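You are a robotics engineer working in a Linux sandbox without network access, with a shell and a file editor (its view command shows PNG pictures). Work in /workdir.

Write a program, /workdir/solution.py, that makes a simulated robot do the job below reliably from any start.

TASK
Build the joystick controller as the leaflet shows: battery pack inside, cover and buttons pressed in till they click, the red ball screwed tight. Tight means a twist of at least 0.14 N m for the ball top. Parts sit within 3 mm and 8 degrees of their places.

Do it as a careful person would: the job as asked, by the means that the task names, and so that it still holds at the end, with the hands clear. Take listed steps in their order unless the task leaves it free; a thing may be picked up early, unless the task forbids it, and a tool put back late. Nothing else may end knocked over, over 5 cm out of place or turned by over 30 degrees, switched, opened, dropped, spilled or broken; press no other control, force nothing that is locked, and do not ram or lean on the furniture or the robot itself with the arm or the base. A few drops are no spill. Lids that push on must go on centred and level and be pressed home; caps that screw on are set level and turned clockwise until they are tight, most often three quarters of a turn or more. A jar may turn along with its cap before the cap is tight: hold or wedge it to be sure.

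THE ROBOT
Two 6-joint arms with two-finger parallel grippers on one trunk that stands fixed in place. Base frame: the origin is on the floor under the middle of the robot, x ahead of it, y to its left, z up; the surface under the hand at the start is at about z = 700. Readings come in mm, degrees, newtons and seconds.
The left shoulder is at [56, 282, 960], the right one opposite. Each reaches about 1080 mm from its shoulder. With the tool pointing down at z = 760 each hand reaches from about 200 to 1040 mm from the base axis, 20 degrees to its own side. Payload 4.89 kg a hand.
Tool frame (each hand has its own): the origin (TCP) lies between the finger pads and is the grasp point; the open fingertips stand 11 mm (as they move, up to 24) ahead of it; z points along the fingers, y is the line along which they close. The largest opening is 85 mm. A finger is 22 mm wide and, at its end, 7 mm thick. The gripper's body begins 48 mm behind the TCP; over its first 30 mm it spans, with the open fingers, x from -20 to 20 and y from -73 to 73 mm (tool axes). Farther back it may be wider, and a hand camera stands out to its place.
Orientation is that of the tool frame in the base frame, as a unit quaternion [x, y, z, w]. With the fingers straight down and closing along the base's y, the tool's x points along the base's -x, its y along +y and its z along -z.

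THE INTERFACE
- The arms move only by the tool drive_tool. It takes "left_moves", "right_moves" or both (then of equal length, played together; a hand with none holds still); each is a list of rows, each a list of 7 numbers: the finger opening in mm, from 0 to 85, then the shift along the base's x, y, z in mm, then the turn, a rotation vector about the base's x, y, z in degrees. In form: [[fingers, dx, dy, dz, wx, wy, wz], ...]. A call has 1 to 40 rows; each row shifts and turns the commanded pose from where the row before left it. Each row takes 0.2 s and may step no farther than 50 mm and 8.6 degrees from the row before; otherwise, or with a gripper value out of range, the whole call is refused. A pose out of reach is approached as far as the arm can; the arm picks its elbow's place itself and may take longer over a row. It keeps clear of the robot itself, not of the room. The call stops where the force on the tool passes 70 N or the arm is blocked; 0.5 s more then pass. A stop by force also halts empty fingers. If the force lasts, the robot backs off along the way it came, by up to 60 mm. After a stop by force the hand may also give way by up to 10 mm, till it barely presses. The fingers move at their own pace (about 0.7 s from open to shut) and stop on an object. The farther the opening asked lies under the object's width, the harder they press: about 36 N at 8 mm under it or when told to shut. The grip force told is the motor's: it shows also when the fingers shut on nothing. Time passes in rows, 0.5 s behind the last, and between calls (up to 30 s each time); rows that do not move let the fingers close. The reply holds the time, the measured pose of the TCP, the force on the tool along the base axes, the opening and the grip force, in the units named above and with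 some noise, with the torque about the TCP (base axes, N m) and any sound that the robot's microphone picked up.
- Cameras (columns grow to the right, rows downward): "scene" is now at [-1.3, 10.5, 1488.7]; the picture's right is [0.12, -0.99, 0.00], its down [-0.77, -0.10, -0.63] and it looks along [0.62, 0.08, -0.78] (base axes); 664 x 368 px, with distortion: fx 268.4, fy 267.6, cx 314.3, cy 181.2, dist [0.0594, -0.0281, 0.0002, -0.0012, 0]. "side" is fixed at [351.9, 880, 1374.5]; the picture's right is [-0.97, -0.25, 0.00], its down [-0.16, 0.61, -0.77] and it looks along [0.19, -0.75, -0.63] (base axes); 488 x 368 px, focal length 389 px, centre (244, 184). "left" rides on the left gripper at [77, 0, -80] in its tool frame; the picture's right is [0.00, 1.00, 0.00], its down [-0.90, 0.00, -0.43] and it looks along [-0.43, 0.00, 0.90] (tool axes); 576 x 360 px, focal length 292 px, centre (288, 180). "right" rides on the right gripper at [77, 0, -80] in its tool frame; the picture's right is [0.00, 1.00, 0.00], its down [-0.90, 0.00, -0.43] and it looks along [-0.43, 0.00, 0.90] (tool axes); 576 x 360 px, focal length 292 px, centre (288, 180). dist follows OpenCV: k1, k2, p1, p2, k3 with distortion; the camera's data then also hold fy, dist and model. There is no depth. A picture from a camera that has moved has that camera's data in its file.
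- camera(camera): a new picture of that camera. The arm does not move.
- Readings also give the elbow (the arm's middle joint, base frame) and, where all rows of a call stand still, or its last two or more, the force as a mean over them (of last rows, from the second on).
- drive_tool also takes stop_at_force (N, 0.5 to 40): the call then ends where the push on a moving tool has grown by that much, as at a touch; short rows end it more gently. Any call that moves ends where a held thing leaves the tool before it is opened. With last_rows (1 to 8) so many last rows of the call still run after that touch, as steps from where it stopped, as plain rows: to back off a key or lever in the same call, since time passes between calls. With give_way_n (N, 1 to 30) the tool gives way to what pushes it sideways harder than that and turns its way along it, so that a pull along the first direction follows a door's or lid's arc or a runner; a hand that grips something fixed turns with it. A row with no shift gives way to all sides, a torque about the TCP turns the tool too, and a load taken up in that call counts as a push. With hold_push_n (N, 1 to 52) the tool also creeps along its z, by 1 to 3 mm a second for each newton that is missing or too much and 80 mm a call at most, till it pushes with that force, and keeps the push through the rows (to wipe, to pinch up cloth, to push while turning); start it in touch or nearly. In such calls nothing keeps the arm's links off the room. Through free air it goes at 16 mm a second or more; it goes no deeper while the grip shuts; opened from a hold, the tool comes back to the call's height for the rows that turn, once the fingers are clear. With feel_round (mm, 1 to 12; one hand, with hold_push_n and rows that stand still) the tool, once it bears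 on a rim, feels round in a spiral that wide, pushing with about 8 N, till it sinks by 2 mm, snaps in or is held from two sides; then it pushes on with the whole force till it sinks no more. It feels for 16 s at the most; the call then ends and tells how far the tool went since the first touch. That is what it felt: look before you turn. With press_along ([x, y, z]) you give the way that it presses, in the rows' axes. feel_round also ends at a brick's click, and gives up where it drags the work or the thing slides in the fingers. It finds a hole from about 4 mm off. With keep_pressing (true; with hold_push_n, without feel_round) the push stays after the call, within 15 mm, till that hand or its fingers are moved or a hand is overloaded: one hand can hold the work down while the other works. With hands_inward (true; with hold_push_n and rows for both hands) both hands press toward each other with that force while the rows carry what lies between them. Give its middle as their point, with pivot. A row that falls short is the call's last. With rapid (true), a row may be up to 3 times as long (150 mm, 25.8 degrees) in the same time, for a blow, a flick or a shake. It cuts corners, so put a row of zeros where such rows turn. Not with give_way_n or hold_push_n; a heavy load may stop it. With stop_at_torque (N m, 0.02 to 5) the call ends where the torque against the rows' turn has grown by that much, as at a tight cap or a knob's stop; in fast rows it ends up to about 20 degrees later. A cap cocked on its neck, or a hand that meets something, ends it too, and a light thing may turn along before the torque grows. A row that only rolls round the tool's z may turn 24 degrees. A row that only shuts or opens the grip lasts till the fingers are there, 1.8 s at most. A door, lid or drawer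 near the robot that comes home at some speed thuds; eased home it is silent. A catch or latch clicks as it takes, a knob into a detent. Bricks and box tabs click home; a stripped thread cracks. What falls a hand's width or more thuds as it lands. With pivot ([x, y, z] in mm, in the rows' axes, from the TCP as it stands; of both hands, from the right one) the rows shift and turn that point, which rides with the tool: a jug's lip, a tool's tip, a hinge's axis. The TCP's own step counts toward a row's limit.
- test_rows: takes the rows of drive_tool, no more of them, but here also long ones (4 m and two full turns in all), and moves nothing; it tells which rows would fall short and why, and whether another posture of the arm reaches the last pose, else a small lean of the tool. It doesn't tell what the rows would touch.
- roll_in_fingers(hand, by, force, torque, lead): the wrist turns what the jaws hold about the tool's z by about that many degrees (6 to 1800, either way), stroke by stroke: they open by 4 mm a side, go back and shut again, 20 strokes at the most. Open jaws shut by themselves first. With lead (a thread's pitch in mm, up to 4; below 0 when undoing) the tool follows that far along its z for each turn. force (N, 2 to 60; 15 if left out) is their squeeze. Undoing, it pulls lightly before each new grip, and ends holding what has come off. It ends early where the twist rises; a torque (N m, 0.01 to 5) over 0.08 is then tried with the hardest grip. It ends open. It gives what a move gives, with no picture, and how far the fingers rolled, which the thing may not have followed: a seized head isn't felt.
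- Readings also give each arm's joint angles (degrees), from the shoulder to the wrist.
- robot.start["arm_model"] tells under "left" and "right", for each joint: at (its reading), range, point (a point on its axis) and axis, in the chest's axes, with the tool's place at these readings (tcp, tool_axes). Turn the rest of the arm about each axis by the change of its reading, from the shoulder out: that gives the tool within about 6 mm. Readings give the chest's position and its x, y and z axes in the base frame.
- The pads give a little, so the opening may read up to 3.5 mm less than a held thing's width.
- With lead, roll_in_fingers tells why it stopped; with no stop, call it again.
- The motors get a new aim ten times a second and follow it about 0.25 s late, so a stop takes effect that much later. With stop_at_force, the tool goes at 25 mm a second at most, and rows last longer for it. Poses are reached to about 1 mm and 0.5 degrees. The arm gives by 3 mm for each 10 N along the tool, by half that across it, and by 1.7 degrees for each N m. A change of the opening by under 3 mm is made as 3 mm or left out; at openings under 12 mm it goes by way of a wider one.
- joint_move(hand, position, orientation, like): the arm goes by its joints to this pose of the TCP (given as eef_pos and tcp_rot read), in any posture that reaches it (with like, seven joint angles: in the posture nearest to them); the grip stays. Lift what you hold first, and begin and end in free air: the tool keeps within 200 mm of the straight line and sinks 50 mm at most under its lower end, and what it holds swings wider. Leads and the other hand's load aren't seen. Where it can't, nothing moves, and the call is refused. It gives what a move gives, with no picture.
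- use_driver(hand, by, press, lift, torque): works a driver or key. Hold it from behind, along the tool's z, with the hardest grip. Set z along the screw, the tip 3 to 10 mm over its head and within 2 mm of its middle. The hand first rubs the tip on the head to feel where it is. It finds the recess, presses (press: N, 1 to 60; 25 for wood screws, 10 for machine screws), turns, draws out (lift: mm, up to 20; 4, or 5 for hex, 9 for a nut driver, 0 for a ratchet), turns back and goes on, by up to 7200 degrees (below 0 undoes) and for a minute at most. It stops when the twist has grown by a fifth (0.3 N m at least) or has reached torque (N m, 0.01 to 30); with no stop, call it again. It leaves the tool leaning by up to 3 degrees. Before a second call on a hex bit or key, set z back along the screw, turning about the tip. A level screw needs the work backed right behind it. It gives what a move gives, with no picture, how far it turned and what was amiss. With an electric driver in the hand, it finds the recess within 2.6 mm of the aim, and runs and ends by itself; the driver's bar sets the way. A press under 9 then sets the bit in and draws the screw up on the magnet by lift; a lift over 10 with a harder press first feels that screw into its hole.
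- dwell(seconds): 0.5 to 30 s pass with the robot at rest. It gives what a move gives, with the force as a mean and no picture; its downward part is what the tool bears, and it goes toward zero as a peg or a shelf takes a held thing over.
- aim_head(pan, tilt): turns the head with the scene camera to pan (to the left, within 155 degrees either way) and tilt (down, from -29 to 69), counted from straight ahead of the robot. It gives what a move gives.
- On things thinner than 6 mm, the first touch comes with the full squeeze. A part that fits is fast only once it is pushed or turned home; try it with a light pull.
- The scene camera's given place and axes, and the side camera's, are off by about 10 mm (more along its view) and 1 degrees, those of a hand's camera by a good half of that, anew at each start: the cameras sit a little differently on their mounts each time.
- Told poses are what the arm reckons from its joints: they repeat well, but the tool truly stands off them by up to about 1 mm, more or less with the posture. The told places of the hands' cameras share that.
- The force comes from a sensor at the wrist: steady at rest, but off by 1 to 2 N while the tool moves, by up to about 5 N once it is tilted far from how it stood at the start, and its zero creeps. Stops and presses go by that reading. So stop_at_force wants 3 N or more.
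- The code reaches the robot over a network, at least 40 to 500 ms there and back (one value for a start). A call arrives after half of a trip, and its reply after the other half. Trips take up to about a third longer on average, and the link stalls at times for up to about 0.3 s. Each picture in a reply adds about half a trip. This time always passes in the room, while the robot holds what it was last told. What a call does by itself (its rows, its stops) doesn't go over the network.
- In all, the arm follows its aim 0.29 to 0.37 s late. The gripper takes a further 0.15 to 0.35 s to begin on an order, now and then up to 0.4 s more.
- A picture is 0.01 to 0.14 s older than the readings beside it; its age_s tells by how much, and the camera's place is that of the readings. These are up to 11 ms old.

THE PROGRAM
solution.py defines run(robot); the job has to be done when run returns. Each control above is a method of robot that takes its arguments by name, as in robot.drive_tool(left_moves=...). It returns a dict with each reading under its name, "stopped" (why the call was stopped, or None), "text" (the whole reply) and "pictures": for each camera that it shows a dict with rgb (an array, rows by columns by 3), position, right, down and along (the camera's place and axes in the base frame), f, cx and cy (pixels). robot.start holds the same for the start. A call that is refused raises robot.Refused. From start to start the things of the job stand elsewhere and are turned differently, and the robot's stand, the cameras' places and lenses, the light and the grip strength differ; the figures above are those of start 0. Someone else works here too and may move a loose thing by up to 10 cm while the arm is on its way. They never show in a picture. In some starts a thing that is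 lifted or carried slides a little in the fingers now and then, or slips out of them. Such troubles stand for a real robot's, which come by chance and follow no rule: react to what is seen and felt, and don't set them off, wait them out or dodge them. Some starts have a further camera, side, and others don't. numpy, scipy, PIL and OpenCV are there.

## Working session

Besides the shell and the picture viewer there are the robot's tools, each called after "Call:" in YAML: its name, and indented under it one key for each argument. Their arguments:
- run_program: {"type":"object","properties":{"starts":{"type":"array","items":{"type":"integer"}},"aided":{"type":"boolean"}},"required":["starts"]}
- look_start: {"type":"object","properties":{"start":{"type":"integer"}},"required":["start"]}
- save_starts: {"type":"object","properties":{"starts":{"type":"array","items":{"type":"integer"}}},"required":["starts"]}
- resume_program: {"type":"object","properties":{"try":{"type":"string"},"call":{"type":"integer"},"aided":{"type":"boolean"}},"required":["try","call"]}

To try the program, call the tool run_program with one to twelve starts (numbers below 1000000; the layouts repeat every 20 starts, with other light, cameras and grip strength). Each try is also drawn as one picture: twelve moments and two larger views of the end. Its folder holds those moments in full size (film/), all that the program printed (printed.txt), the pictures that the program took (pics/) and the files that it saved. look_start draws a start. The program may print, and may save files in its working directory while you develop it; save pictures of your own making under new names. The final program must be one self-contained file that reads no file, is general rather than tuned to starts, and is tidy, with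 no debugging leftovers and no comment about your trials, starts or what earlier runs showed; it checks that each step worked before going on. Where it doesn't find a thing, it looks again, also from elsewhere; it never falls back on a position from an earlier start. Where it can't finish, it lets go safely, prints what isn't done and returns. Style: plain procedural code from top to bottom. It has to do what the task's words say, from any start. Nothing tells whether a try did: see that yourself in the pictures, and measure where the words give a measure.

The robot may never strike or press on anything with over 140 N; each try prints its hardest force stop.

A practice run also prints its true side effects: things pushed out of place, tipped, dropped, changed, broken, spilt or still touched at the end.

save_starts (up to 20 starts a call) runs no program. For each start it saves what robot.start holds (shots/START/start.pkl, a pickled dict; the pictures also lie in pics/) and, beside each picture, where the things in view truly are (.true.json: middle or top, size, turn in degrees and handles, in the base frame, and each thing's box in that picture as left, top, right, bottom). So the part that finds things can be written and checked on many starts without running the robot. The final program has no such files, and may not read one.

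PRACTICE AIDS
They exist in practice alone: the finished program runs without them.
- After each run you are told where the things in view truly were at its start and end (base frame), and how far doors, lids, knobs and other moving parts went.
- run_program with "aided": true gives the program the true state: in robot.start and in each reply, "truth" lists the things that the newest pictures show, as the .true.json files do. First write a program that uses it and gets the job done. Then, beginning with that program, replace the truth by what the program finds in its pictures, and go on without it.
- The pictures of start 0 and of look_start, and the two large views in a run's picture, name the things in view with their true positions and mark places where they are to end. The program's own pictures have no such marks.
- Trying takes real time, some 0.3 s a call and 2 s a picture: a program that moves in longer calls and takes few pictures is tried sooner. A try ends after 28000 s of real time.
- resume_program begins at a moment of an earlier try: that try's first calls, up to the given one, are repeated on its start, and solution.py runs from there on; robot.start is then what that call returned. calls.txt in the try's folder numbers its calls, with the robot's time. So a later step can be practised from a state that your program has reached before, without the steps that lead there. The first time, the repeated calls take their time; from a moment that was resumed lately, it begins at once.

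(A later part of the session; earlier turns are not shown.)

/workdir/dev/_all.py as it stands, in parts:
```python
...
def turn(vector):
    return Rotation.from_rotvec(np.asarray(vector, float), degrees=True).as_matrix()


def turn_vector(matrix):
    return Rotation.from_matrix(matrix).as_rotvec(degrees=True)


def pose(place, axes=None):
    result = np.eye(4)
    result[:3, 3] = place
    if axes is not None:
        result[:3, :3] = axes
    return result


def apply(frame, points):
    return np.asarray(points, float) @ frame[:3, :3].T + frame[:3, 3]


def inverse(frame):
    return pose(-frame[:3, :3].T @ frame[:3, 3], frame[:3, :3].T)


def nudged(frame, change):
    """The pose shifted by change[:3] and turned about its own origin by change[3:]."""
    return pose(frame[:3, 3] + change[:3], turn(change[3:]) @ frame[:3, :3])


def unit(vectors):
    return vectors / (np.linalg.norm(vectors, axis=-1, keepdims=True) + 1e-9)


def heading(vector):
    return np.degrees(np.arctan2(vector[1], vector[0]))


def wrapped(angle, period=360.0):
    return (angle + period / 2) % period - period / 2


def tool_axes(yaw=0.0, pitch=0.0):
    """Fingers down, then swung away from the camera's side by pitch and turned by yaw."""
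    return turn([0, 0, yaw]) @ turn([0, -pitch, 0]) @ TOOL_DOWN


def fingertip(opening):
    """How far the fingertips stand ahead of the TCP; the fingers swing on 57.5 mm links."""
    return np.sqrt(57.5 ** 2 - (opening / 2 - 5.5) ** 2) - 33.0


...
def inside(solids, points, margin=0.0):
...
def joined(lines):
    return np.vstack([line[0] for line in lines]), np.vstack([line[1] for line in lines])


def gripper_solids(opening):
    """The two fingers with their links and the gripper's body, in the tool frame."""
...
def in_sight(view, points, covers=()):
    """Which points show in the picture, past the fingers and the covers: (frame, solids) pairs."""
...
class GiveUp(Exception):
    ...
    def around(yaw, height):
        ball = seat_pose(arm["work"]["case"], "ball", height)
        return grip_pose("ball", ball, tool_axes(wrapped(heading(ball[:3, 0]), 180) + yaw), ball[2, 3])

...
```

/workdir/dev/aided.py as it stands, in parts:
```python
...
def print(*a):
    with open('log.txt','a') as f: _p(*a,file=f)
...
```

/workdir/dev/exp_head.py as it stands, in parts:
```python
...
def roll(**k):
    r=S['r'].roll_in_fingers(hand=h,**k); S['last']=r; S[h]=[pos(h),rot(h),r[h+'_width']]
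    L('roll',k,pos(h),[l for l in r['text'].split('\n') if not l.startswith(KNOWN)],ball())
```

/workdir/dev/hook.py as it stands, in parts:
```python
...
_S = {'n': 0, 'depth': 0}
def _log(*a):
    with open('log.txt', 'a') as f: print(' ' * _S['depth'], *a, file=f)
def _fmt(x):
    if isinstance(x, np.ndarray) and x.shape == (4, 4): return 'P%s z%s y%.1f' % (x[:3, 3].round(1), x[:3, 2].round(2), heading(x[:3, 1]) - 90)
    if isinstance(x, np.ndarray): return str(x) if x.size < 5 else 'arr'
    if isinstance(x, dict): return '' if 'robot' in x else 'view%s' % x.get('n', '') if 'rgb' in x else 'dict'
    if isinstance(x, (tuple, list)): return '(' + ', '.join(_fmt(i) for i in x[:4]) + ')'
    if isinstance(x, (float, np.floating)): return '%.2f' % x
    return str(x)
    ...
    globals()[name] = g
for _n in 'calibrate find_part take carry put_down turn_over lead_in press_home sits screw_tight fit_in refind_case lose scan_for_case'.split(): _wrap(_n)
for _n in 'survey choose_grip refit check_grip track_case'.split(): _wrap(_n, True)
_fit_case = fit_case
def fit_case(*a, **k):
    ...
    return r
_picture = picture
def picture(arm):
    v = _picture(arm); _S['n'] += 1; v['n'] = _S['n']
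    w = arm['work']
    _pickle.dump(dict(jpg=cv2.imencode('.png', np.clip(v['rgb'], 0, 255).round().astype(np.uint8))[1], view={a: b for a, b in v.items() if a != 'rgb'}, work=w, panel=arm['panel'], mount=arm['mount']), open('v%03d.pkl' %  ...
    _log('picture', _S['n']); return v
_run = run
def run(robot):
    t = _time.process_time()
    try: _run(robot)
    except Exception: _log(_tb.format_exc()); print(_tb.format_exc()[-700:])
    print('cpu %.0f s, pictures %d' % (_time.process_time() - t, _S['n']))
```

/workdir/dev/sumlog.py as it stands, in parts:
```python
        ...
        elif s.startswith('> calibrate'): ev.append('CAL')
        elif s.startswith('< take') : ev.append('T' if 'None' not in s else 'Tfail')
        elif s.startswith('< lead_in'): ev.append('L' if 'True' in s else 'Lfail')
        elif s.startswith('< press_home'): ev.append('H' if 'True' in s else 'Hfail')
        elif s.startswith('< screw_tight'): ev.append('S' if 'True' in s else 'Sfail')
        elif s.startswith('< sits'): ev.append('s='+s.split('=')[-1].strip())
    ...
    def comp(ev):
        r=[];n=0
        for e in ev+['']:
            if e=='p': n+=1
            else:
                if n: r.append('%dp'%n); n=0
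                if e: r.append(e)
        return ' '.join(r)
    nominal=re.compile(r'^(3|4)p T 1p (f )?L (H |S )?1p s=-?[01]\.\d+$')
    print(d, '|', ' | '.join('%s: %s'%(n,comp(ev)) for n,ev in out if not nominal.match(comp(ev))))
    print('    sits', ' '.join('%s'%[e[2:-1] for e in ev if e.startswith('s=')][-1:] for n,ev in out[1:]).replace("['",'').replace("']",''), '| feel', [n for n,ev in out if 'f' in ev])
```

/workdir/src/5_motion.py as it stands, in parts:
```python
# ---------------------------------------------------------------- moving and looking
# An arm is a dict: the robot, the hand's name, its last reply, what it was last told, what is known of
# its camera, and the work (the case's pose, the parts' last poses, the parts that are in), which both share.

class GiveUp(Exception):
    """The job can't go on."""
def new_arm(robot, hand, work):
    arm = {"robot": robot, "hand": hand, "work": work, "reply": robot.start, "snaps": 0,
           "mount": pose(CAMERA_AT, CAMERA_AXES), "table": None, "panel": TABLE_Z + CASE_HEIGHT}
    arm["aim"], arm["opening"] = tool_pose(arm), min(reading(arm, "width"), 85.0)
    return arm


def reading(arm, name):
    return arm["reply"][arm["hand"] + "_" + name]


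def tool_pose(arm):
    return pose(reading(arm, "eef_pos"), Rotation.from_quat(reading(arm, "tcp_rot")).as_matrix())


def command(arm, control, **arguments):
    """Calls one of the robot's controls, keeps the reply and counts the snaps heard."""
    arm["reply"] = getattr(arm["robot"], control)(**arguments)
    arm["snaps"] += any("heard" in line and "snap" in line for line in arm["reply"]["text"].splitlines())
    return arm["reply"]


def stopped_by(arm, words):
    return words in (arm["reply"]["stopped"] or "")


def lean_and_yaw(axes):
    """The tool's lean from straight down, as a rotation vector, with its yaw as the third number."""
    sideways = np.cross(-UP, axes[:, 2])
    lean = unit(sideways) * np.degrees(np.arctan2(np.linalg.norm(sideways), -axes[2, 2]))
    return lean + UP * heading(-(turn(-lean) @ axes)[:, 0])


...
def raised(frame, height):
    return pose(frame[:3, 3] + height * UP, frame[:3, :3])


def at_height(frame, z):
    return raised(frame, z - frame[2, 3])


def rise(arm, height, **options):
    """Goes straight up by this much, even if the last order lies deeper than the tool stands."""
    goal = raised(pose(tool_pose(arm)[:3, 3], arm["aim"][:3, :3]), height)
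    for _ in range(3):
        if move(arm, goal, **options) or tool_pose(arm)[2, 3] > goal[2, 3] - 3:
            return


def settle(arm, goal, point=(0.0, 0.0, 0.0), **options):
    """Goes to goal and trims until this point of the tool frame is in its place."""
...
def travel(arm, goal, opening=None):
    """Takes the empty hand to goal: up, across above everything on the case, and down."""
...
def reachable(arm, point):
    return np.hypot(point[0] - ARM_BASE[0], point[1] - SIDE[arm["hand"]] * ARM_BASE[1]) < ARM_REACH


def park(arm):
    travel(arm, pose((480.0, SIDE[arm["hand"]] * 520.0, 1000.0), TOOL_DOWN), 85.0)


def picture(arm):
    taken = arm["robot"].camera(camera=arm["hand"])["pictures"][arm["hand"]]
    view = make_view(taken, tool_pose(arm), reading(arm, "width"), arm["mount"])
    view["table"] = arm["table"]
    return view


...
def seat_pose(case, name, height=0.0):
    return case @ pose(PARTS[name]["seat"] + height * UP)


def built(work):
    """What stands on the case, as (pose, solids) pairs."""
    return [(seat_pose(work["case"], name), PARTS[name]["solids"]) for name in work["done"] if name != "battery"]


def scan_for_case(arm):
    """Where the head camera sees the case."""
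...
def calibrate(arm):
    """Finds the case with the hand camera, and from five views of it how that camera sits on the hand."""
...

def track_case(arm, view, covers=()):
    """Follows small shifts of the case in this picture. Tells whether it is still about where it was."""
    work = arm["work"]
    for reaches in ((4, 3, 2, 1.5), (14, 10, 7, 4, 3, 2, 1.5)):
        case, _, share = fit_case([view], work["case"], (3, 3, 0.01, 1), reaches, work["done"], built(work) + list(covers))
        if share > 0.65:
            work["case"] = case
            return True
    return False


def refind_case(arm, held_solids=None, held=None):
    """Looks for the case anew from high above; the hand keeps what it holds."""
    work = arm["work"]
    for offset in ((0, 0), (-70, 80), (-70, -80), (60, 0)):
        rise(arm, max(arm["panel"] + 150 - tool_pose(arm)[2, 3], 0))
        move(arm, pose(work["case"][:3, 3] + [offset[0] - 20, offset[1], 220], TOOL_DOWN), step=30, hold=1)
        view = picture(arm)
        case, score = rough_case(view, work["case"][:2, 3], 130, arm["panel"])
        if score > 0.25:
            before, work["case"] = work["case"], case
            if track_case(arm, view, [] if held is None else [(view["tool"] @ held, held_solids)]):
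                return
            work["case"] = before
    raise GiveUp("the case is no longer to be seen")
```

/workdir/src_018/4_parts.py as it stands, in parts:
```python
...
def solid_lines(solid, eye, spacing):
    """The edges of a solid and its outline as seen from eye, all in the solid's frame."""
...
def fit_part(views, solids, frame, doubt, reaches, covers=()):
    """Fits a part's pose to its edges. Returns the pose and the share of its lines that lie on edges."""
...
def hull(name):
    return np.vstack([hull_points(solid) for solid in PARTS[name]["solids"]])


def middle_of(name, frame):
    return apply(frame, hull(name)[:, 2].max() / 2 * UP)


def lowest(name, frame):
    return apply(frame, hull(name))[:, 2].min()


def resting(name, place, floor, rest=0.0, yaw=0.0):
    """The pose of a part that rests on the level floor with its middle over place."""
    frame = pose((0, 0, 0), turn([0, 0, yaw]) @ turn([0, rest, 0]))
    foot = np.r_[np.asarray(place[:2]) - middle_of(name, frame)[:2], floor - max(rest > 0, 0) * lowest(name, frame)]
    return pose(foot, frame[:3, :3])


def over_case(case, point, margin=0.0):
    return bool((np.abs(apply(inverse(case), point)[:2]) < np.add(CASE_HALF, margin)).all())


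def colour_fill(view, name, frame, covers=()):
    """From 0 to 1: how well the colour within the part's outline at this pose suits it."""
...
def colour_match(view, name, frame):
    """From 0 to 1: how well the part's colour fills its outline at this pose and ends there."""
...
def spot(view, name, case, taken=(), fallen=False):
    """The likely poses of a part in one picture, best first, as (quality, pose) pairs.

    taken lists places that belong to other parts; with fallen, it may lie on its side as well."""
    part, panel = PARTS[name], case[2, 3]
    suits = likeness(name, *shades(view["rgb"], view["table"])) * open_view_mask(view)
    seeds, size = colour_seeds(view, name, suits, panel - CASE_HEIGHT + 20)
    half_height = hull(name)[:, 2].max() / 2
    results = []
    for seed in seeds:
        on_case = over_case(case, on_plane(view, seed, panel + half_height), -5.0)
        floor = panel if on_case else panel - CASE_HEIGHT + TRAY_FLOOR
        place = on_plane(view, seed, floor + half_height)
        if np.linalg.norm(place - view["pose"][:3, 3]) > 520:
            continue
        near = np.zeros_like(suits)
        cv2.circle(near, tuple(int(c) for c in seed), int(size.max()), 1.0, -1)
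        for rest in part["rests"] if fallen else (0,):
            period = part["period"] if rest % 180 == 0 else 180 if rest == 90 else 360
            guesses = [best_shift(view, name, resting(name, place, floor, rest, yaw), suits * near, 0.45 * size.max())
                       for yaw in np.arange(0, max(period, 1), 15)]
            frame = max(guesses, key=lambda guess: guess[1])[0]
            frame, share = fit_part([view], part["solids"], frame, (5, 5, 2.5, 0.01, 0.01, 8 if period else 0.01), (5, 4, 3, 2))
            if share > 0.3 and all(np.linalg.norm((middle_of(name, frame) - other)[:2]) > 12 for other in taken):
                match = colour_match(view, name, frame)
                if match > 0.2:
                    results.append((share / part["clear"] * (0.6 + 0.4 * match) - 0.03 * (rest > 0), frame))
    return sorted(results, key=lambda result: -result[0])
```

View /workdir/pics/c.png

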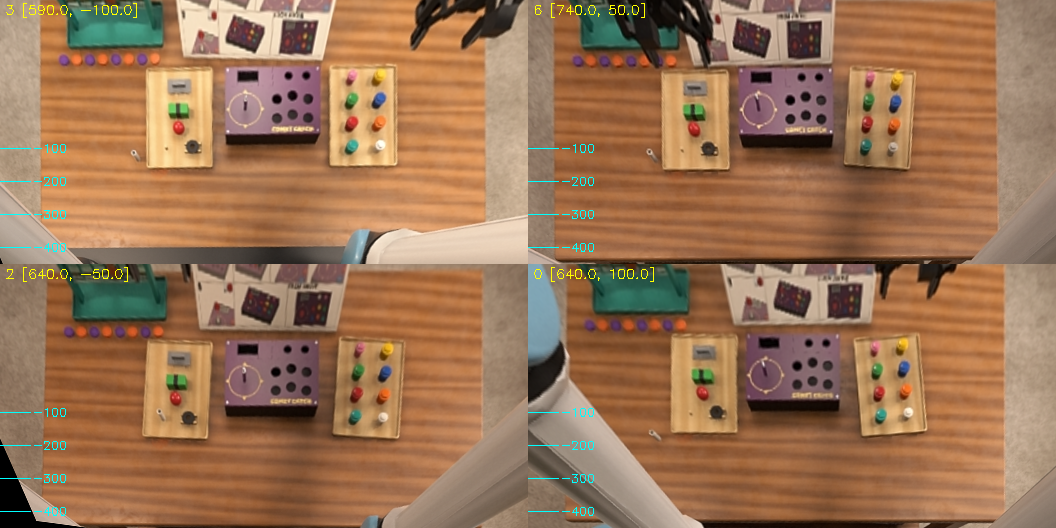

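```bash
cd /workdir && cat > src/1_model.py <<'EOF'
"""Builds the joystick controller of the leaflet. Lengths are in mm, angles in degrees, forces in N."""
import cv2
import numpy as np
from scipy.spatial.transform import Rotation

UP = np.array([0.0, 0.0, 1.0])
TOOL_DOWN = np.diag([-1.0, 1.0, -1.0])
CAMERA_AT = np.array([77.0, 0.0, -80.0])
CAMERA_AXES = np.array([[0.0, -0.903, -0.4297], [1.0, 0.0, 0.0], [0.0, -0.4297, 0.903]])
PAD_HALF_WIDTH = 11.0
ARM_BASE = (60.0, 420.0)
ARM_REACH = 890.0
SIDE = {"left": 1.0, "right": -1.0}
FARTHEST_LEAN = 63.0

TABLE_Z = 700.0
TABLE_TINT = np.array([0.39, 0.0, -0.42])
TRAY_FLOOR = 5.0
RAIL_TOP = 13.0

# How well a part's shape and colour have to suit a picture, on a scale up to about 1.
SURE = 0.8
LIKELY = 0.6
POSSIBLE = 0.5

# The peak twists (N m) at which a last stroke on the ball ends; the lower ones serve a grip that slips.
TWISTS = (0.45, 0.3, 0.2)

# The case's frame lies in the middle of its panel: x away from the player, y to the left.
CASE_HEIGHT = 53.0
CASE_HALF = (95.0, 135.0)
WELL = (68.0, 70.0)
WELL_HALF = (15.8, 29.8)
SHAFT = (-25.0, 78.0)
SHAFT_HEIGHT = 43.0
DIAL_RADIUS = 45.35
HOLES = {
    "white": (68.0, -45.0, 11.85), "pink": (68.0, -95.0, 11.85),
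    "red": (2.0, -12.0, 14.75), "yellow": (12.0, -56.0, 14.75), "green": (2.0, -100.0, 14.75),
    "blue": (-52.0, -12.0, 14.75), "orange": (-42.0, -56.0, 14.75), "teal": (-52.0, -100.0, 14.75),
}

# A solid is ("box", middle, half sizes), ("drum", middle, (radius, bore, half height))
# or ("ball", middle, (radius, 0, height of the middle over its flat foot)).
CASE_SOLIDS = [("box", (0, 0, -CASE_HEIGHT / 2), CASE_HALF + (CASE_HEIGHT / 2,)),
               ("drum", SHAFT + (SHAFT_HEIGHT / 2,), (4.5, 0, SHAFT_HEIGHT / 2))]

# The parts in the leaflet's order. A part's frame lies in the middle of its foot, z up; the fingers close along y.
#   solids, height  its shape
#   rests           the turns about y at which it can lie
#   period          the turn about z after which it looks the same (0: any turn)
#   colour          the ranges of its hue, its saturation and its brightness against the table
#   clear           the share of its edges that a good picture shows
#   hand            the hand that fits it
#   grip            the width between the fingers, the height gripped and the height of the fingertips
#   fallen_grip     the same for a part that has fallen over, where it differs
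#   seat            its foot's place in the case's frame
#   entry           its foot's height over the panel where it meets the case
#   sink, within    how far the hand leads it in from there, and the depth that shows that it has gone in
#   ending          what fastens it
BIG_BUTTON = dict(
    solids=[("drum", (0, 0, 10.7), (14.0, 0, 10.7)), ("drum", (0, 0, 23.5), (16.8, 0, 2.1)),
            ("drum", (0, 0, 28.1), (11.9, 0, 2.5))],
    height=32.0, rests=(0, 83, 180), period=0, clear=0.75,
    hand="right", grip=(34.0, 21.0, 14.0), entry=0.0, sink=9.0, within=5.0, ending="click")
SMALL_BUTTON = dict(
    BIG_BUTTON, grip=(28.0, 21.0, 14.0),
    solids=[("drum", (0, 0, 10.7), (10.9, 0, 10.7)), ("drum", (0, 0, 23.5), (13.8, 0, 2.1)),
            ("drum", (0, 0, 28.1), (9.1, 0, 2.5))])
PARTS = {
    "battery": dict(
        solids=[("box", (0, 0, 12.0), (14.7, 28.5, 11.7))],
        height=24.0, rests=(0, 90), period=180, colour=((-150, -110), (0.6, 9), (-0.7, 9)), clear=0.88,
        hand="left", grip=(58.0, 12.0, 9.0), seat=WELL + (-30.0,), entry=0.0, sink=7.0, within=3.5, ending="push"),
    "cover": dict(
        solids=[("box", (0, 0, 2.0), (15.0, 29.0, 2.0)), ("box", (0, 0, 5.0), (20.8, 34.9, 1.0)),
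                ("box", (0, 0, 11.5), (5.1, 19.6, 5.5))],
        height=18.0, rests=(0, 143, 180), period=180, colour=((-180, 180), (0, 0.2), (-0.45, 0.2)), clear=0.75,
        hand="left", grip=(40.0, 12.0, 7.5), fallen_grip=(70.0, 5.0, -4.0),
        seat=WELL + (-4.0,), entry=0.0, sink=4.0, within=1.5, ending="click"),
    "white": dict(SMALL_BUTTON, colour=((-180, 180), (0, 0.16), (0.3, 9))),
    "pink": dict(SMALL_BUTTON, colour=((2, 32), (0.4, 0.8), (0.35, 9))),
    "red": dict(BIG_BUTTON, colour=((-22, 10), (0.95, 9), (-0.6, 9))),
    "yellow": dict(BIG_BUTTON, colour=((-98, -75), (0.8, 9), (0.1, 9))),
    "green": dict(BIG_BUTTON, colour=((-155, -115), (0.6, 9), (-0.7, 9))),
    "blue": dict(BIG_BUTTON, colour=((105, 155), (0.45, 9), (-0.5, 9))),
    "orange": dict(BIG_BUTTON, colour=((-75, -40), (1.0, 9), (0.3, 9))),
    "teal": dict(BIG_BUTTON, colour=((170, 205), (0.6, 9), (-0.7, 9))),
    "sleeve": dict(
        solids=[("drum", (0, 0, 16.45), (7.0, 4.7, 16.45))],
        height=33.0, rests=(0, 90), period=0, colour=((-180, 180), (0, 0.25), (0.1, 9)), clear=0.92,
        hand="left", grip=(14.0, 22.0, 13.0), seat=SHAFT + (0.0,), entry=SHAFT_HEIGHT, sink=39.0, within=20.0,
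        ending=None),
    "washer": dict(
        solids=[("drum", (0, 0, 1.25), (20.0, 7.6, 1.25))],
        height=2.5, rests=(0,), period=0, colour=((-180, 180), (0, 0.24), (-1.15, -0.45)), clear=0.9,
        hand="left", grip=(40.0, 1.2, -5.5), seat=SHAFT + (0.0,), entry=SHAFT_HEIGHT, sink=33.0, within=16.0,
        ending=None),
    "ball": dict(
        solids=[("ball", (0, 0, 14.5), (17.4, 0, 14.5))],
        height=32.0, rests=(0,), period=0, colour=((-22, 10), (1.1, 9), (-0.7, 9)), clear=0.95,
        hand="left", grip=(35.0, 14.5, 4.0), seat=SHAFT + (33.0,), entry=SHAFT_HEIGHT, sink=6.0, within=1.5,
        ending="screw"),
}
for button, hole in HOLES.items():
    PARTS[button]["seat"] = hole[:2] + (-22.0,)
EOF
python3 - <<'EOF'
s=open('/workdir/src/4_parts.py').read()
s=s.replace('''def over_case(''','''def yaw_period(name, rest):
    """The turn about the vertical after which the part looks the same in this rest (0: any turn)."""
    return PARTS[name]["period"] if rest % 180 == 0 else 180 if rest == 90 else 360


def upright(frame):
    return frame[2, 2] > np.cos(np.radians(25))


def nearest_rest(name, frame):
    return min(PARTS[name]["rests"], key=lambda rest: abs(rest - np.degrees(np.arccos(np.clip(frame[2, 2], -1, 1)))))


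def over_case(''')
s=s.replace('''period = part["period"] if rest % 180 == 0 else 180 if rest == 90 else 360''','''period = yaw_period(name, rest)''')
s=s.replace('''            frame, share = fit_part([view], part["solids"], frame, (5, 5, 2.5, 0.01, 0.01, 8 if period else 0.01), (5, 4, 3, 2))
''','''            doubt = (5, 5, 2.5, 0.01, 0.01, 8 if period else 0.01)
            frame, share = fit_part([view], part["solids"], frame, doubt, (5, 4, 3, 2))
''')
s=s.replace(''' * (0.6 + 0.4 * match) - 0.03 * (rest > 0), frame))
    return sorted(results, key=lambda result: -result[0])''',''' * (0.6 + 0.4 * match), frame))
    return results''')
s=s.replace('''"""The likely poses of a part in one picture, best first, as (quality, pose) pairs.''','''"""The likely poses of a part in one picture, as (quality, pose) pairs.''')
open('/workdir/src/4_parts.py','w').write(s)
s=open('/workdir/src/5_motion.py').read()
s=s.replace('''# An arm is a dict: the robot, the hand's name, its last reply, what it was last told, what is known of
# its camera, and the work (the case's pose, the parts' last poses, the parts that are in), which both share.''','''# An arm is a dict: the robot, the hand's name, its last reply, what it was last told, what is known of its
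# camera, its load (the held part's name, width and pose in the tool frame) and the work, which both arms share.''')
s=s.replace('''"reply": robot.start, "snaps": 0,''','''"reply": robot.start, "snaps": 0, "load": None,''')
s=s.replace('''def refind_case(arm, held_solids=None, held=None):''','''def refind_case(arm):''')
s=s.replace('''def track_case(arm, view, covers=()):
    """Follows small shifts of the case in this picture. Tells whether it is still about where it was."""
    work = arm["work"]
''','''def track_case(arm, view, covers=()):
    """Follows small shifts of the case in this picture. Tells whether it is still about where it was."""
    work, load = arm["work"], arm["load"]
    covers = built(work) + list(covers) + ([(view["tool"] @ load["pose"], PARTS[load["name"]]["solids"])] if load else [])
''').replace('work["done"], built(work) + list(covers))','work["done"], covers)')
s=s.replace('''track_case(arm, view, [] if held is None else [(view["tool"] @ held, held_solids)])''','track_case(arm, view)')
open('/workdir/src/5_motion.py','w').write(s)
EOF
cat > src/6_steps.py <<'EOF'


# ---------------------------------------------------------------- finding a part

def look_down(arm, place, height):
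    """A picture from nearly straight above this place of the table."""
    travel(arm, pose((place[0] + 25.0, place[1], arm["panel"] - CASE_HEIGHT + height), TOOL_DOWN), 85.0)
    return picture(arm)


def within_reach(arm, point):
    """Whether the hand gets to this point and stays clear of the leaflet behind the case."""
    return reachable(arm, point) and apply(inverse(arm["work"]["case"]), point)[0] < CASE_HALF[0] + 55


def rated(work, name, quality, frame):
    """The quality of a find, less for each time it has failed there and for lying down without a cause."""
    failures = sum(np.linalg.norm((middle_of(name, frame) - place)[:2]) < 10 for place in work["failed at"][name])
    return quality - 0.1 * failures - (0.0 if upright(frame) else 0.03 if work["mishap"] else 0.25)


def survey(arm, view, wanted):
    """Notes where this picture shows the hand's other loose parts. Returns the wanted one's quality and pose."""
    work, result = arm["work"], (0.0, None)
    seats = [seat_pose(work["case"], name)[:3, 3] for name in work["done"]]
    unmoved = {name: middle_of(name, frame) for name, frame in work["parts"].items()
               if name not in work["done"] and colour_match(view, name, frame) > 0.5}
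    for name in (name for name, part in PARTS.items() if name not in work["done"] and part["hand"] == arm["hand"]):
        known = work["parts"].get(name)
        if name != wanted and known is not None:
            if name in unmoved or not in_sight(view, middle_of(name, known)[None])[0]:
                continue
        taken = seats + [place for other, place in unmoved.items() if other != name]
        finds = [(rated(work, name, quality, frame), frame)
                 for quality, frame in spot(view, name, work["case"], taken, name == wanted)
                 if within_reach(arm, frame[:3, 3])]
        best = max(finds, key=lambda find: find[0], default=(0.0, None))
        if name == wanted:
            result = best
        elif best[0] > SURE:
            work["parts"][name] = best[1]
    return result


def find_part(arm, name):
    """Looks for the part where it was last seen, then ever farther around. Returns its pose and a view from above."""
    work, side = arm["work"], SIDE[arm["hand"]]
    known = work["parts"].get(name)
    last = apply(work["case"], (-40, side * 290, 0))[:2] if known is None else middle_of(name, known)[:2]
    grid = [np.array([x, side * y]) for x in (360.0, 560.0, 760.0) for y in (-250.0, -50.0, 200.0, 480.0)]
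    stations = [(last, 185.0)] * (known is not None) + [(last - [60, 0], 300.0)]
    stations += [(last + [shift, 0], 185.0) for shift in (-80, 80)]
    stations += [(place, 300.0) for place in sorted(grid, key=lambda place: np.linalg.norm(place + [40, 0] - last))]
    best = (0.0, None, None)
    for place, height in stations:
        if best[0] > SURE or (best[0] > LIKELY and np.linalg.norm(place - last) > 250):
            break
        if not reachable(arm, place + [25, 0]) or (height < 200 and not within_reach(arm, np.r_[place, TABLE_Z])):
            continue
        view = look_down(arm, place, height)
        quality, frame = survey(arm, view, name)
        if quality > POSSIBLE - 0.1 and (height > 200 or np.linalg.norm(middle_of(name, frame)[:2] - place) > 45):
            view = look_down(arm, middle_of(name, frame), 185.0 + 35 * over_case(work["case"], frame[:3, 3]))
            quality, frame = survey(arm, view, name)
        if quality > best[0]:
            best = (quality, frame, view)
    if best[0] < POSSIBLE:
        raise GiveUp("the %s is not to be found" % name)
    work["parts"][name] = best[1]
    return best[1:]


# ---------------------------------------------------------------- taking and carrying a part

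def floor_under(arm, name, frame):
    """The level that the part rests on, and the level that the fingertips must stay above."""
    table, low = arm["panel"] - CASE_HEIGHT, lowest(name, frame)
    if over_case(arm["work"]["case"], middle_of(name, frame)):
        return arm["panel"], arm["panel"]
    levels = table + np.array([0, TRAY_FLOOR] + [RAIL_TOP] * (name == "washer"))
    level = levels[np.abs(levels - low).argmin()]
    return level, min(level, table + TRAY_FLOOR)


def grip_for(name, frame):
    """The width between the fingers, the height gripped and how far past it the fingertips go."""
    width, height, tips = PARTS[name]["grip"] if upright(frame) else PARTS[name].get("fallen_grip", PARTS[name]["grip"])
    return width, height, height - tips if upright(frame) else 9.0


def grip_pose(name, frame, axes, floor):
    """The tool's pose for a deep grip on the part with these axes, the fingertips above the floor."""
    width, height, depth = grip_for(name, frame)
    middle = apply(frame, height * UP)
    corner = middle[2] + depth * axes[2, 2] - PAD_HALF_WIDTH * abs(axes[2, 0])
    depth -= max(floor + 0.5 - corner, 0) / -axes[2, 2]
    return pose(middle + (depth - fingertip(width)) * axes[:, 2], axes)


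def clearance(arm, name, tool, opening):
    """About how far the open gripper at this pose stays from the case and the other parts."""
    work = arm["work"]
    others = [(frame, PARTS[other]["solids"]) for other, frame in work["parts"].items()
              if other != name and other not in work["done"]]
    fingers = gripper_solids(opening)
    finger_points = apply(tool, joined([solid_lines(solid, UP, 4.0) for solid in fingers])[0])
    for margin in (0.0, 1.5, 3.0):
        for frame, solids in others + built(work) + [(work["case"], CASE_SOLIDS)]:
            points = apply(frame, joined([solid_lines(solid, 300 * UP, 4.0) for solid in solids])[0])
            high_points = points[points[:, 2] > finger_points[:, 2].min()]
            low_fingers = finger_points[finger_points[:, 2] < points[:, 2].max() - 0.1]
            if inside(fingers, apply(inverse(tool), high_points), margin).any() \
                    or inside(solids, apply(inverse(frame), low_fingers), margin).any():
                return margin - 1.5
    return 3.0


def choose_grip(arm, name, frame):
    """The tool's axes and the opening that take the part and keep clear of its neighbours."""
    work = arm["work"]
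    if yaw_period(name, nearest_rest(name, frame)):
        yaws = [wrapped(heading(frame[:3, 1]) - 90, 180)]
    else:
        first = heading(work["case"][:3, 0]) - 90 * SIDE[arm["hand"]] * (name == "washer")
        yaws = [wrapped(first + change, 181) for change in (0, 30, -30, 60, -60, 90)]
        yaws = np.roll(yaws, work["misses"][name])
    floor = floor_under(arm, name, frame)[1]
    options = [(tool_axes(yaw), grip_for(name, frame)[0] + room) for room in (14.0, 7.0) for yaw in yaws]
    return max(options, key=lambda option: clearance(arm, name, grip_pose(name, frame, option[0], floor), option[1]))


def refit(arm, views, name, frame):
    """The part's pose from several views, put on its floor where it is near it, and the share of edges met."""
    solids, rest = PARTS[name]["solids"], nearest_rest(name, frame)
    turning = 3.0 if yaw_period(name, rest) else 0.01
    covers = [(raised(arm["work"]["case"], -1.0), CASE_SOLIDS[:1])]
    free, share = fit_part(views, solids, frame, (3, 3, 3, 2, 2, turning), (6, 4, 3, 2), covers)
    flat = resting(name, middle_of(name, free), floor_under(arm, name, free)[0], rest, heading(free[:3, 1]) - 90)
    flat, flat_share = fit_part(views, solids, flat, (3, 3, 0.01, 0.01, 0.01, turning), (3, 2, 1.5), covers)
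    alike = abs((middle_of(name, flat) - middle_of(name, free))[2]) < 2.5 and flat[:3, 2] @ free[:3, 2] > 0.997
    return (flat, max(flat_share, share)) if alike or flat_share > share - 0.1 else (free, share)


def holding(arm):
    load = arm["load"]
    return bool(load) and not stopped_by(arm, "left the tool") and abs(reading(arm, "width") - load["width"]) < 3.5


def centred(held, height):
    """A part's pose in the tool frame once the fingers have pushed it to their middle and squared it."""
    own_z = unit(held[:3, 2] * [1, 0, 1])
    own_y = np.array([0.0, 1.0 if held[1, 1] > 0 else -1.0, 0.0])
    axes = np.stack([np.cross(own_y, own_z), own_y, own_z], -1)
    return pose(apply(held, height * UP) * [1, 0, 1] - height * own_z, axes)


def close_in(arm, name, frame, view, axes, opening):
    """Brings the open fingers around the part, with a look from above it and one from there.

    Returns its pose, or None if it isn't where it was seen or the fingers meet something."""
    part, work = PARTS[name], arm["work"]
    for stage in ("above", "around"):
        grip = grip_pose(name, frame, axes, floor_under(arm, name, frame)[1])
        tips = apply(grip, fingertip(opening) * UP)[2] - PAD_HALF_WIDTH * abs(axes[2, 0])
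        above = raised(grip, max(apply(frame, hull(name))[:, 2].max() + 10 - tips, 22.0))
        if stage == "above":
            there = travel(arm, raised(above, 25), opening) and move(arm, above, hold=1, stop_at_force=5)
        else:
            if np.linalg.norm((above - arm["aim"])[:2, 3]) > 1.5:
                move(arm, at_height(above, arm["aim"][2, 3]))
            there = move(arm, grip, step=3.0, hold=1, stop_at_force=5)
        if not there:
            work["misses"][name] += 1
            work["mishap"] = True
            return None
        before, view = view, picture(arm)
        closer, share = refit(arm, [before, view], name, frame)
        newest = fit_part([view], part["solids"], closer, (0.3,) * 6, (2,))[1]
        if min(share, newest) < 0.55 * part["clear"] or np.linalg.norm((closer - frame)[:2, 3]) > 4:
            work["failed at"][name].append(middle_of(name, frame))
            return None
        frame = work["parts"][name] = closer
    return frame


def take(arm, name, frame, view, axes, opening):
    """Grips the part and lifts it. Tells whether it is in the hand."""
    work = arm["work"]
    frame = close_in(arm, name, frame, view, axes, opening)
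    if frame is not None:
        width, height, _ = grip_for(name, frame)
        move(arm, opening=width - 10, hold=2)
        arm["load"] = {"name": name, "width": width, "pose": centred(inverse(tool_pose(arm)) @ frame, height)}
        if holding(arm):
            work["handled"].add(name)
            work["failed at"][name] = []
            top = raised(arm["aim"], max(arm["panel"] + 22 - lowest(name, frame), 35.0))
            return shift_load(arm, raised(arm["aim"], 12), step=6.0) and shift_load(arm, top)
        arm["load"] = None
        work["misses"][name] += 1
        work["failed at"][name].append(middle_of(name, frame))
        move(arm, opening=opening, hold=1)
    rise(arm, 50)
    return False


def load_pose(arm):
    return tool_pose(arm) @ arm["load"]["pose"]


def let_go(arm, room=6.0, hold=1):
    """Opens the fingers by this much and notes where the part was."""
    load = arm["load"]
    arm["work"]["parts"][load["name"]], arm["load"] = load_pose(arm), None
    move(arm, opening=load["width"] + room, hold=hold)


def still_held(arm):
    """Tells whether the part is in the fingers; if not, lets it come to rest and clears the place."""
    if holding(arm):
        return True
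    arm["work"]["mishap"] = True
    let_go(arm, hold=6)
    rise(arm, 40, step=15.0)
    return False


def shift_load(arm, goal, step=25.0):
    """Moves the tool with its load through free air. Tells whether the part is still held."""
    move(arm, goal, step=step, hold=1)
    if holding(arm) and arm["reply"]["stopped"]:
        raise GiveUp("the way of the %s is blocked" % arm["load"]["name"])
    return still_held(arm)


def carry(arm, goal):
    """Carries the held part, at the height it needs, to above this pose and down to it. Tells if it is still held."""
    name, to_tool = arm["load"]["name"], inverse(arm["load"]["pose"])
    here = load_pose(arm)
    path = np.linspace(here[:2, 3], goal[:2, 3], 40)
    near_shaft = np.linalg.norm(path - apply(arm["work"]["case"], SHAFT + (0,))[:2], axis=1).min() < 62
    level = max(arm["panel"] + (SHAFT_HEIGHT + 14 if near_shaft else 22), lowest(name, goal))
    way = [here, raised(here, max(level - lowest(name, here), 0)), raised(goal, level - lowest(name, goal)), goal]
    for before, after in zip(way, way[1:]):
        change = np.abs(after - before)
        if (change.max() > 2.0 or change[:3, :3].max() > 0.02) and not shift_load(arm, after @ to_tool):
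            return False
    return True


def check_grip(arm, view):
    """Corrects the held part's pose in the tool frame where this picture shows that it has slid or swung."""
    load = arm["load"]
    part = PARTS[load["name"]]
    local = dict(view, pose=inverse(view["tool"]) @ view["pose"], tool=np.eye(4))
    grasp = pose(part["grip"][1] * UP)
    solids = [(kind, middle - grasp[:3, 3], size) for kind, middle, size in part["solids"]]
    before = load["pose"] @ grasp
    results = []
    for swings, doubt in ((0.0,), 0.01), ((0.0, -14.0, 14.0), 0.01 if load["name"] == "ball" else 4.0):
        best = (before, 0.3)
        for guess in [(0, 0, slide, 0, swing, 0) for swing in swings for slide in (0, 3, 6, 9, 12, -3)]:
            now, share = fit_part([local], solids, nudged(before, guess), (0.2, 0.1, 3, 0.01, doubt, 0.01),
                                  (6, 4, 3, 2, 1.5))
            if share > best[1] + 0.04:
                best = (now, share)
            if best[1] > 0.85 * part["clear"]:
                break
        results.append(best)
    (slid, slid_share), (swung, swung_share) = results
    slide = slid[2, 3] - before[2, 3]
    if swung_share > slid_share + 0.12 and abs(turn_vector(swung[:3, :3] @ before[:3, :3].T)[1]) > 4:
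        load["pose"] = swung @ inverse(grasp)
    elif slide > 1.0 or slide < -2.5:
        load["pose"] = raised(load["pose"], slide)


def put_down(arm, rest=0.0, yaw=None):
    """Sets the held part down on the free table in front of the case, in this rest pose, and lets go."""
    work, name, to_tool = arm["work"], arm["load"]["name"], inverse(arm["load"]["pose"])
    others = [frame[:2, 3] for other, frame in work["parts"].items() if other != name and other not in work["done"]]
    places = [apply(work["case"], (-CASE_HALF[0] - 120, y, 0))[:2] for y in (0, -70, 70)]
    place = max(places, key=lambda place: min([np.linalg.norm(place - other) for other in others] + [130.0]))
    yaw = heading(load_pose(arm)[:3, 1]) - 90 if yaw is None else yaw
    goal = resting(name, place, arm["panel"] - CASE_HEIGHT, rest, yaw)
    if carry(arm, raised(goal, CASE_HEIGHT + 22)) and shift_load(arm, raised(goal, 14) @ to_tool, step=20.0):
        move(arm, raised(goal, -3) @ to_tool, step=1.5, stop_at_force=3)
        let_go(arm, 15.0, hold=2)
        move(arm, nudged(arm["aim"], np.r_[-30 * arm["aim"][:3, 2] + 15 * UP, 0, 0, 0]), step=15.0)
        rise(arm, 110)


def turn_over(arm, name, frame, view):
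    """Brings a fallen part a step nearer to standing upright.

    First it is laid down in the open, its top to the side away from the arm. There the hand takes it
    leaning one way, leans far over the other way and sets it down."""
    work, away = arm["work"], -90 * SIDE[arm["hand"]]
    rest = nearest_rest(name, frame)
    period = yaw_period(name, rest)
    askew = wrapped(heading(frame[:3, 1]) - 90 - away, period) if period else 0.0
    in_the_open = apply(inverse(work["case"]), middle_of(name, frame))[0] < -CASE_HALF[0] - 90
    work["mishap"] = True
    if in_the_open and abs(askew) < 25:
        frame = resting(name, middle_of(name, frame), lowest(name, frame), rest, away + askew)
        swing = min(rest, 90)
        axes = tool_axes(askew - away, swing - FARTHEST_LEAN)
        if take(arm, name, frame, view, axes, grip_for(name, frame)[0] + 15):
            put_down(arm, rest - swing, away)
    elif take(arm, name, frame, view, *choose_grip(arm, name, frame)):
        yaw = heading(load_pose(arm)[:3, 1]) - 90
        put_down(arm, rest, yaw + wrapped(away - yaw, period) if period else yaw)


# ---------------------------------------------------------------- fitting a part

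def over_seat(arm, height):
    """The held part's pose, upright, with its foot this far over its entry."""
    name, case = arm["load"]["name"], arm["work"]["case"]
    part, ahead = PARTS[name], heading(case[:3, 0])
    yaw = heading((arm["aim"] @ arm["load"]["pose"])[:3, 1]) - 90
    if name != "washer":
        yaw += wrapped(ahead, 180) - lean_and_yaw(arm["aim"][:3, :3])[2]
    if part["period"]:
        yaw += wrapped(ahead - yaw, 180)
    return pose(apply(case, part["seat"][:2] + (part["entry"] + height,)), turn([0, 0, yaw]))


def depth_reached(arm):
    return arm["panel"] + PARTS[arm["load"]["name"]]["entry"] - load_pose(arm)[2, 3]


def lead_in(arm):
    """Leads the held part into its hole or onto the shaft. Tells whether it went in; if not, the hand is empty."""
    load = arm["load"]
    part = PARTS[load["name"]]
    for _ in range(4):
        if not carry(arm, over_seat(arm, 14.0 if part["entry"] else 22.0)):
            return False
        view = picture(arm)
        check_grip(arm, view)
        if not track_case(arm, view):
            refind_case(arm)
            continue
        goal = over_seat(arm, 3.0)
        if np.linalg.norm((goal - load_pose(arm))[:2, 3]) > 6:
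            continue
        if settle(arm, goal @ inverse(load["pose"]), load["pose"][:3, 3], step=5.0):
            move(arm, raised(arm["aim"], -3.0 - part["sink"]), step=1.5, stop_at_force=4)
            if -1.5 < depth_reached(arm) < part["within"] and holding(arm):
                move(arm, hold=4, hold_push_n=5, feel_round=2.5)
        if not still_held(arm):
            return False
        if depth_reached(arm) > part["within"]:
            return True
        rise(arm, max(depth_reached(arm), 0) + 14, step=8.0)
    put_down(arm)
    return False


def bring(arm, name):
    """Finds the part, takes it and leads it in; a fallen one is set up instead. Tells whether it is in."""
    frame, view = find_part(arm, name)
    if not upright(frame):
        turn_over(arm, name, frame, view)
        return False
    if not (take(arm, name, frame, view, *choose_grip(arm, name, frame)) and lead_in(arm)):
        return False
    if PARTS[name]["ending"] != "screw":
        let_go(arm)
        rise(arm, 30 + 25 * (name == "washer"), step=15.0)
    return True


def press_home(arm, name, snaps_before):
    """Presses on the part's middle with shut fingers. Tells whether it went home, with a click if it has one."""
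    part, clicks = PARTS[name], PARTS[name]["ending"] == "click"
    home = pose(apply(seat_pose(arm["work"]["case"], name), (part["height"] + fingertip(0)) * UP),
                tool_axes(lean_and_yaw(arm["aim"][:3, :3])[2]))
    travel(arm, raised(home, 22), 0.0)
    move(arm, raised(home, -3), step=2.0, stop_at_force=4)
    if tool_pose(arm)[2, 3] > home[2, 3] + 4:
        move(arm, hold=4, hold_push_n=8)
    is_home = False
    if -2.5 < tool_pose(arm)[2, 3] - home[2, 3] < 4:
        for force in (15, 25, 35, 45, 52) if clicks else (8, 20):
            move(arm, hold=4, hold_push_n=force)
            proud = abs(tool_pose(arm)[2, 3] - home[2, 3])
            is_home = arm["snaps"] > snaps_before or (force > 50 and proud < 0.7) if clicks else proud < 1.5
            if is_home:
                break
    rise(arm, 45, step=20.0)
    return is_home


def ball_grip(arm, height, yaw):
    """The tool's pose around the ball where it stands on the thread, this far over its seat."""
    ball = seat_pose(arm["work"]["case"], "ball", height)
    return grip_pose("ball", ball, tool_axes(wrapped(heading(ball[:3, 0]), 180) + yaw), ball[2, 3])


def screw_down(arm, height):
    """Rolls the ball down the thread; an empty hand takes it at this height first. Tells whether it got seated."""
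    if arm["load"] is None:
        travel(arm, ball_grip(arm, height + 35, 0), 50.0)
        if not move(arm, ball_grip(arm, height, 0), step=3.0, hold=1, stop_at_force=5):
            return False
        move(arm, opening=25.0, hold=2)
    arm["work"]["parts"]["ball"], arm["load"] = seat_pose(arm["work"]["case"], "ball"), None
    if abs(reading(arm, "width") - PARTS["ball"]["grip"][0]) > 3.5:
        return False
    move(arm, hold=3, hold_push_n=5)
    for _ in range(6):
        command(arm, "roll_in_fingers", hand=arm["hand"], by=720, force=20, torque=0.2, lead=1.0)
        arm["aim"], arm["opening"] = tool_pose(arm), reading(arm, "width")
        if arm["reply"]["stopped"]:
            break
    return stopped_by(arm, "twist")


def tighten(arm):
    """Turns the seated ball with the hardest grip till the wrist feels a firm twist, and a little more."""
    for twist in TWISTS:
        grip = ball_grip(arm, 0.0, 25)
        grip[:2, 3] = tool_pose(arm)[:2, 3]
        move(arm, opening=50.0)
        move(arm, grip, hold=1)
        move(arm, opening=0.0, hold=2)
        move(arm, nudged(grip, (0, 0, 0, 0, 0, -50)), swing=1.5, stop_at_torque=twist)
        if stopped_by(arm, "torque"):
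            move(arm, nudged(arm["aim"], (0, 0, 0, 0, 0, -8)), swing=2.0)
            return True
    return False


def sits(arm, name):
    """How far above its seat the part stands, or None if a look doesn't show it there."""
    part, work = PARTS[name], arm["work"]
    for _ in range(2):
        seat = seat_pose(work["case"], name)
        top = max(part["height"], part["entry"] - part["seat"][2])
        travel(arm, pose(apply(seat, (top + 65) * UP), TOOL_DOWN), 60.0)
        view = picture(arm)
        if track_case(arm, view, [(seat, part["solids"])]):
            break
        refind_case(arm)
    covers = [(work["case"], CASE_SOLIDS[1:] * (name in ("sleeve", "washer")))] + built(work)
    body = (raised(work["case"], -8.5 if name == "battery" else -1.0), CASE_SOLIDS[:1])
    best, best_share = None, 0.45
    for height in (0.0, 4.0, 8.0):
        seat = seat_pose(work["case"], name, height)
        frame, share = fit_part([view], part["solids"], seat, (0.3, 0.3, 3, 1, 1, 0.01), (4, 3, 2, 1.5), covers + [body])
        if share > best_share and frame[2, 2] > np.cos(np.radians(8)) and colour_fill(view, name, frame, covers) > 0.2:
            best, best_share = frame[2, 3] - seat[2, 3] + height, share + 0.05
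    return best


def fasten(arm, name, height, snaps_before):
    """Presses or screws the part home, as it needs, and looks at it. Tells whether it is home."""
    ending = PARTS[name]["ending"]
    if ending in ("push", "click"):
        return press_home(arm, name, snaps_before) and sits(arm, name) is not None
    if ending == "screw":
        tight = screw_down(arm, height) and tighten(arm)
        move(arm, opening=55.0, hold=1)
        rise(arm, 45, step=15.0)
        if not tight:
            return False
    height = sits(arm, name)
    return height is not None and height < 2.5


def fit_in(arm, name):
    """Brings one part to its seat and fastens it, over again where a step fails."""
    work, snaps_before, failures = arm["work"], arm["snaps"], 0
    for _ in range(12):
        at_seat = name in work["handled"] and over_case(work["case"], work["parts"][name][:3, 3])
        height = sits(arm, name) if at_seat and failures < 3 else None
        if height is None:
            failures = 0
            if not bring(arm, name):
                continue
        if fasten(arm, name, height, snaps_before):
            work["done"].append(name)
            return
        failures += 1
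    raise GiveUp("the %s would not go in" % name)


def leave_safely(arm):
    """Sets down what the hand still holds, where it was taken from, and parks the arm."""
    if holding(arm):
        origin = arm["work"]["parts"][arm["load"]["name"]] @ inverse(arm["load"]["pose"])
        rise(arm, max(arm["panel"] + 130 - tool_pose(arm)[2, 3], 0))
        move(arm, at_height(origin, arm["aim"][2, 3]), step=25.0, stop_at_force=10)
        move(arm, at_height(arm["aim"], origin[2, 3] - 3), step=5.0, stop_at_force=4)
        let_go(arm)
    park(arm)


def run(robot):
    work = {"case": None, "parts": {}, "done": [], "handled": set(), "mishap": False,
            "misses": dict.fromkeys(PARTS, 0), "failed at": {name: [] for name in PARTS}}
    arms = {hand: new_arm(robot, hand, work) for hand in SIDE}
    arm = arms["right"]
    try:
        for hand in SIDE:
            park(arms[hand])
        work["case"] = scan_for_case(arm)
        calibrate(arm)
        for name, part in PARTS.items():
            if part["hand"] != arm["hand"]:
                park(arm)
                arm = arms[part["hand"]]
                work["case"] = at_height(work["case"], arm["panel"])
                if arm["table"] is None:
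                    calibrate(arm)
            fit_in(arm, name)
        print("The controller is built.")
    except (GiveUp, robot.Refused) as trouble:
        missing = ", ".join(name for name in PARTS if name not in work["done"])
        print("Not done: %s. Still to fit: %s." % (trouble, missing))
    leave_safely(arm)
EOF
python3 - <<'EOF'
s=open('/workdir/dev/hook.py').read()
s=s.replace("'calibrate find_part take carry put_down turn_over lead_in press_home sits screw_tight fit_in refind_case lose scan_for_case'","'calibrate find_part take put_down turn_over lead_in press_home sits screw_down tighten fit_in refind_case scan_for_case'")
s=s.replace("'survey choose_grip refit check_grip track_case'","'survey choose_grip refit track_case'")
s=s.replace("_fit_case = fit_case","""_check_grip = check_grip
def check_grip(arm, view):
    b = arm['load']['pose']; _check_grip(arm, view); _log('< check_grip', arm['load']['name'], _fmt(b), 'CHANGED ' + _fmt(arm['load']['pose']) if np.abs(b - arm['load']['pose']).max() > 0 else '')
_still_held = still_held
def still_held(arm):
    if not holding(arm): _log('> lose', _fmt(load_pose(arm)))
    return _still_held(arm)
_fit_case = fit_case""")
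s=s.replace("    if isinstance(x, np.ndarray): return str(x) if x.size < 5 else 'arr'","    if isinstance(x, np.ndarray) and x.shape == (3, 3): return 'R%s' % lean_and_yaw(x).round(0)\n    if isinstance(x, np.ndarray): return str(x) if x.size < 5 else 'arr'")
s=s.replace("mount=arm['mount'])","mount=arm['mount'], load=arm['load'])")
s=s.replace("_log('picture', _S['n']); return v","_log('picture', _S['n'], _truth(arm)); return v")
s=s.replace("_picture = picture","""_NAMES = {'battery': 'battery pack', 'cover': 'battery cover', 'sleeve': 'sleeve', 'washer': 'washer', 'ball': 'ball top'}
def _truth(arm):
    name = next((n for n in PARTS if n not in arm['work']['done'] and n not in _S.get('skip', ())), None)
    return name and [(t['centre'], t['yaw'], t['tilt']) for t in _S.get('truth') or [] if _NAMES.get(name, name + ' arcade') in t['name']] or ''
_picture = picture""")
s=s.replace("    t = _time.process_time()\n","""    t = _time.process_time()
    class R:
        def __getattr__(self, n): return getattr(robot0, n)
        def camera(self, **k):
            r = robot0.camera(**k); _S['truth'] = r.get('truth'); return r
    robot0, robot = robot, R()
""")
open('/workdir/dev/hook.py','w').write(s)
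s=open('/workdir/dev/sumlog.py').read()
s=s.replace("elif s.startswith('< take') : ev.append('T' if 'None' not in s else 'Tfail')","elif s.startswith('< take') : ev.append('T' if 'True' in s else 'Tfail')\n        elif s.startswith('< check_grip') and 'CHANGED' in s: ev.append('SLID')\n        elif s.startswith('INDUCED'): ev.append('['+s[8:]+']')\n        elif s.startswith('< find_part') and float(re.search(r'z\\[([^\\]]*)\\]',s).group(1).split()[2])<0.9: ev.append('lying'+re.search(r'z\\[([^\\]]*)\\]',s).group(1).split()[2])\n        elif s.startswith('< screw_down') and 'False' in s: ev.append('Dfail')")
s=s.replace("< screw_tight","< tighten").replace("1p s=-?[01]\\.\\d+$","1p s=-?\\d+\\.\\d+$")
s=s.replace("if not nominal.match(comp(ev))","if not nominal.match(comp(ev)) and n!='pre' and ev")
open('/workdir/dev/sumlog.py','w').write(s)
EOF
cat > dev/trouble.py <<'EOF'


# ---- dev: induced drops.  PLAN[name] = (fraction of the way, lean before release, yaw)
import random as _random
_move = move
def move(arm, goal=None, opening=None, **k):
    load = arm['load']
    if load and goal is not None and load['name'] in PLAN and np.linalg.norm((goal - arm['aim'])[:2, 3]) > 100:
        f, lean, yaw = PLAN.pop(load['name'])
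        _log('INDUCED drop %.2f lean %d' % (f, lean))
        was, start = arm['opening'], arm['aim']
        def at(f): return pose(start[:3, 3] + f * (goal - start)[:3, 3], start[:3, :3])
        if lean:
            g = raised(at(f), 8); g[:3, :3] = turn([-SIDE[arm['hand']] * lean, 0, 0]) @ turn([0, 0, yaw]) @ g[:3, :3]
            _move(arm, g, step=25.0); _move(arm, opening=load['width'] + 10, hold=2); _move(arm, raised(at(f), 8), opening=was, hold=1)
        else:
            d = (goal - start)[:3, 3]; n = max(int(np.linalg.norm(d) / 25), 3); m = int(round(f * n))
            rows = [[was, *map(float, d / n), 0, 0, 0]] * max(m - 2, 0) + [[load['width'] + 8, *map(float, d / n * (f > 0)), 0, 0, 0]] * 3
            command(arm, 'drive_tool', **{arm['hand'] + '_moves': rows}); arm['aim'] = tool_pose(arm)
            _move(arm, opening=was, hold=2)
        return False
    return _move(arm, goal, opening, **k)
_fit_in2 = fit_in
def fit_in(arm, name):
    if name in ONLY:
        try: _fit_in2(arm, name)
        except GiveUp as e:
            _log('GIVEUP', e); print('GIVEUP', e); _S.setdefault('skip', set()).add(name)
            if holding(arm): leave_safely(arm)
    else: _S.setdefault('skip', set()).add(name)
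EOF
cat > dev/plan1.py <<'EOF'

ONLY = ['white', 'pink', 'red', 'yellow', 'green', 'blue', 'orange', 'teal']
PLAN = dict(white=(0.3, 0, 0), pink=(0.0, 0, 0), red=(0.75, 0, 0), yellow=(0.2, 55, 90), green=(0.5, 0, 0), blue=(0.45, 0, 0), orange=(0.85, 0, 0), teal=(0.1, 45, 90))
EOF
dev/build.sh dev/hook.py dev/plan1.py dev/trouble.py
```

```text
1476 solution.py
```

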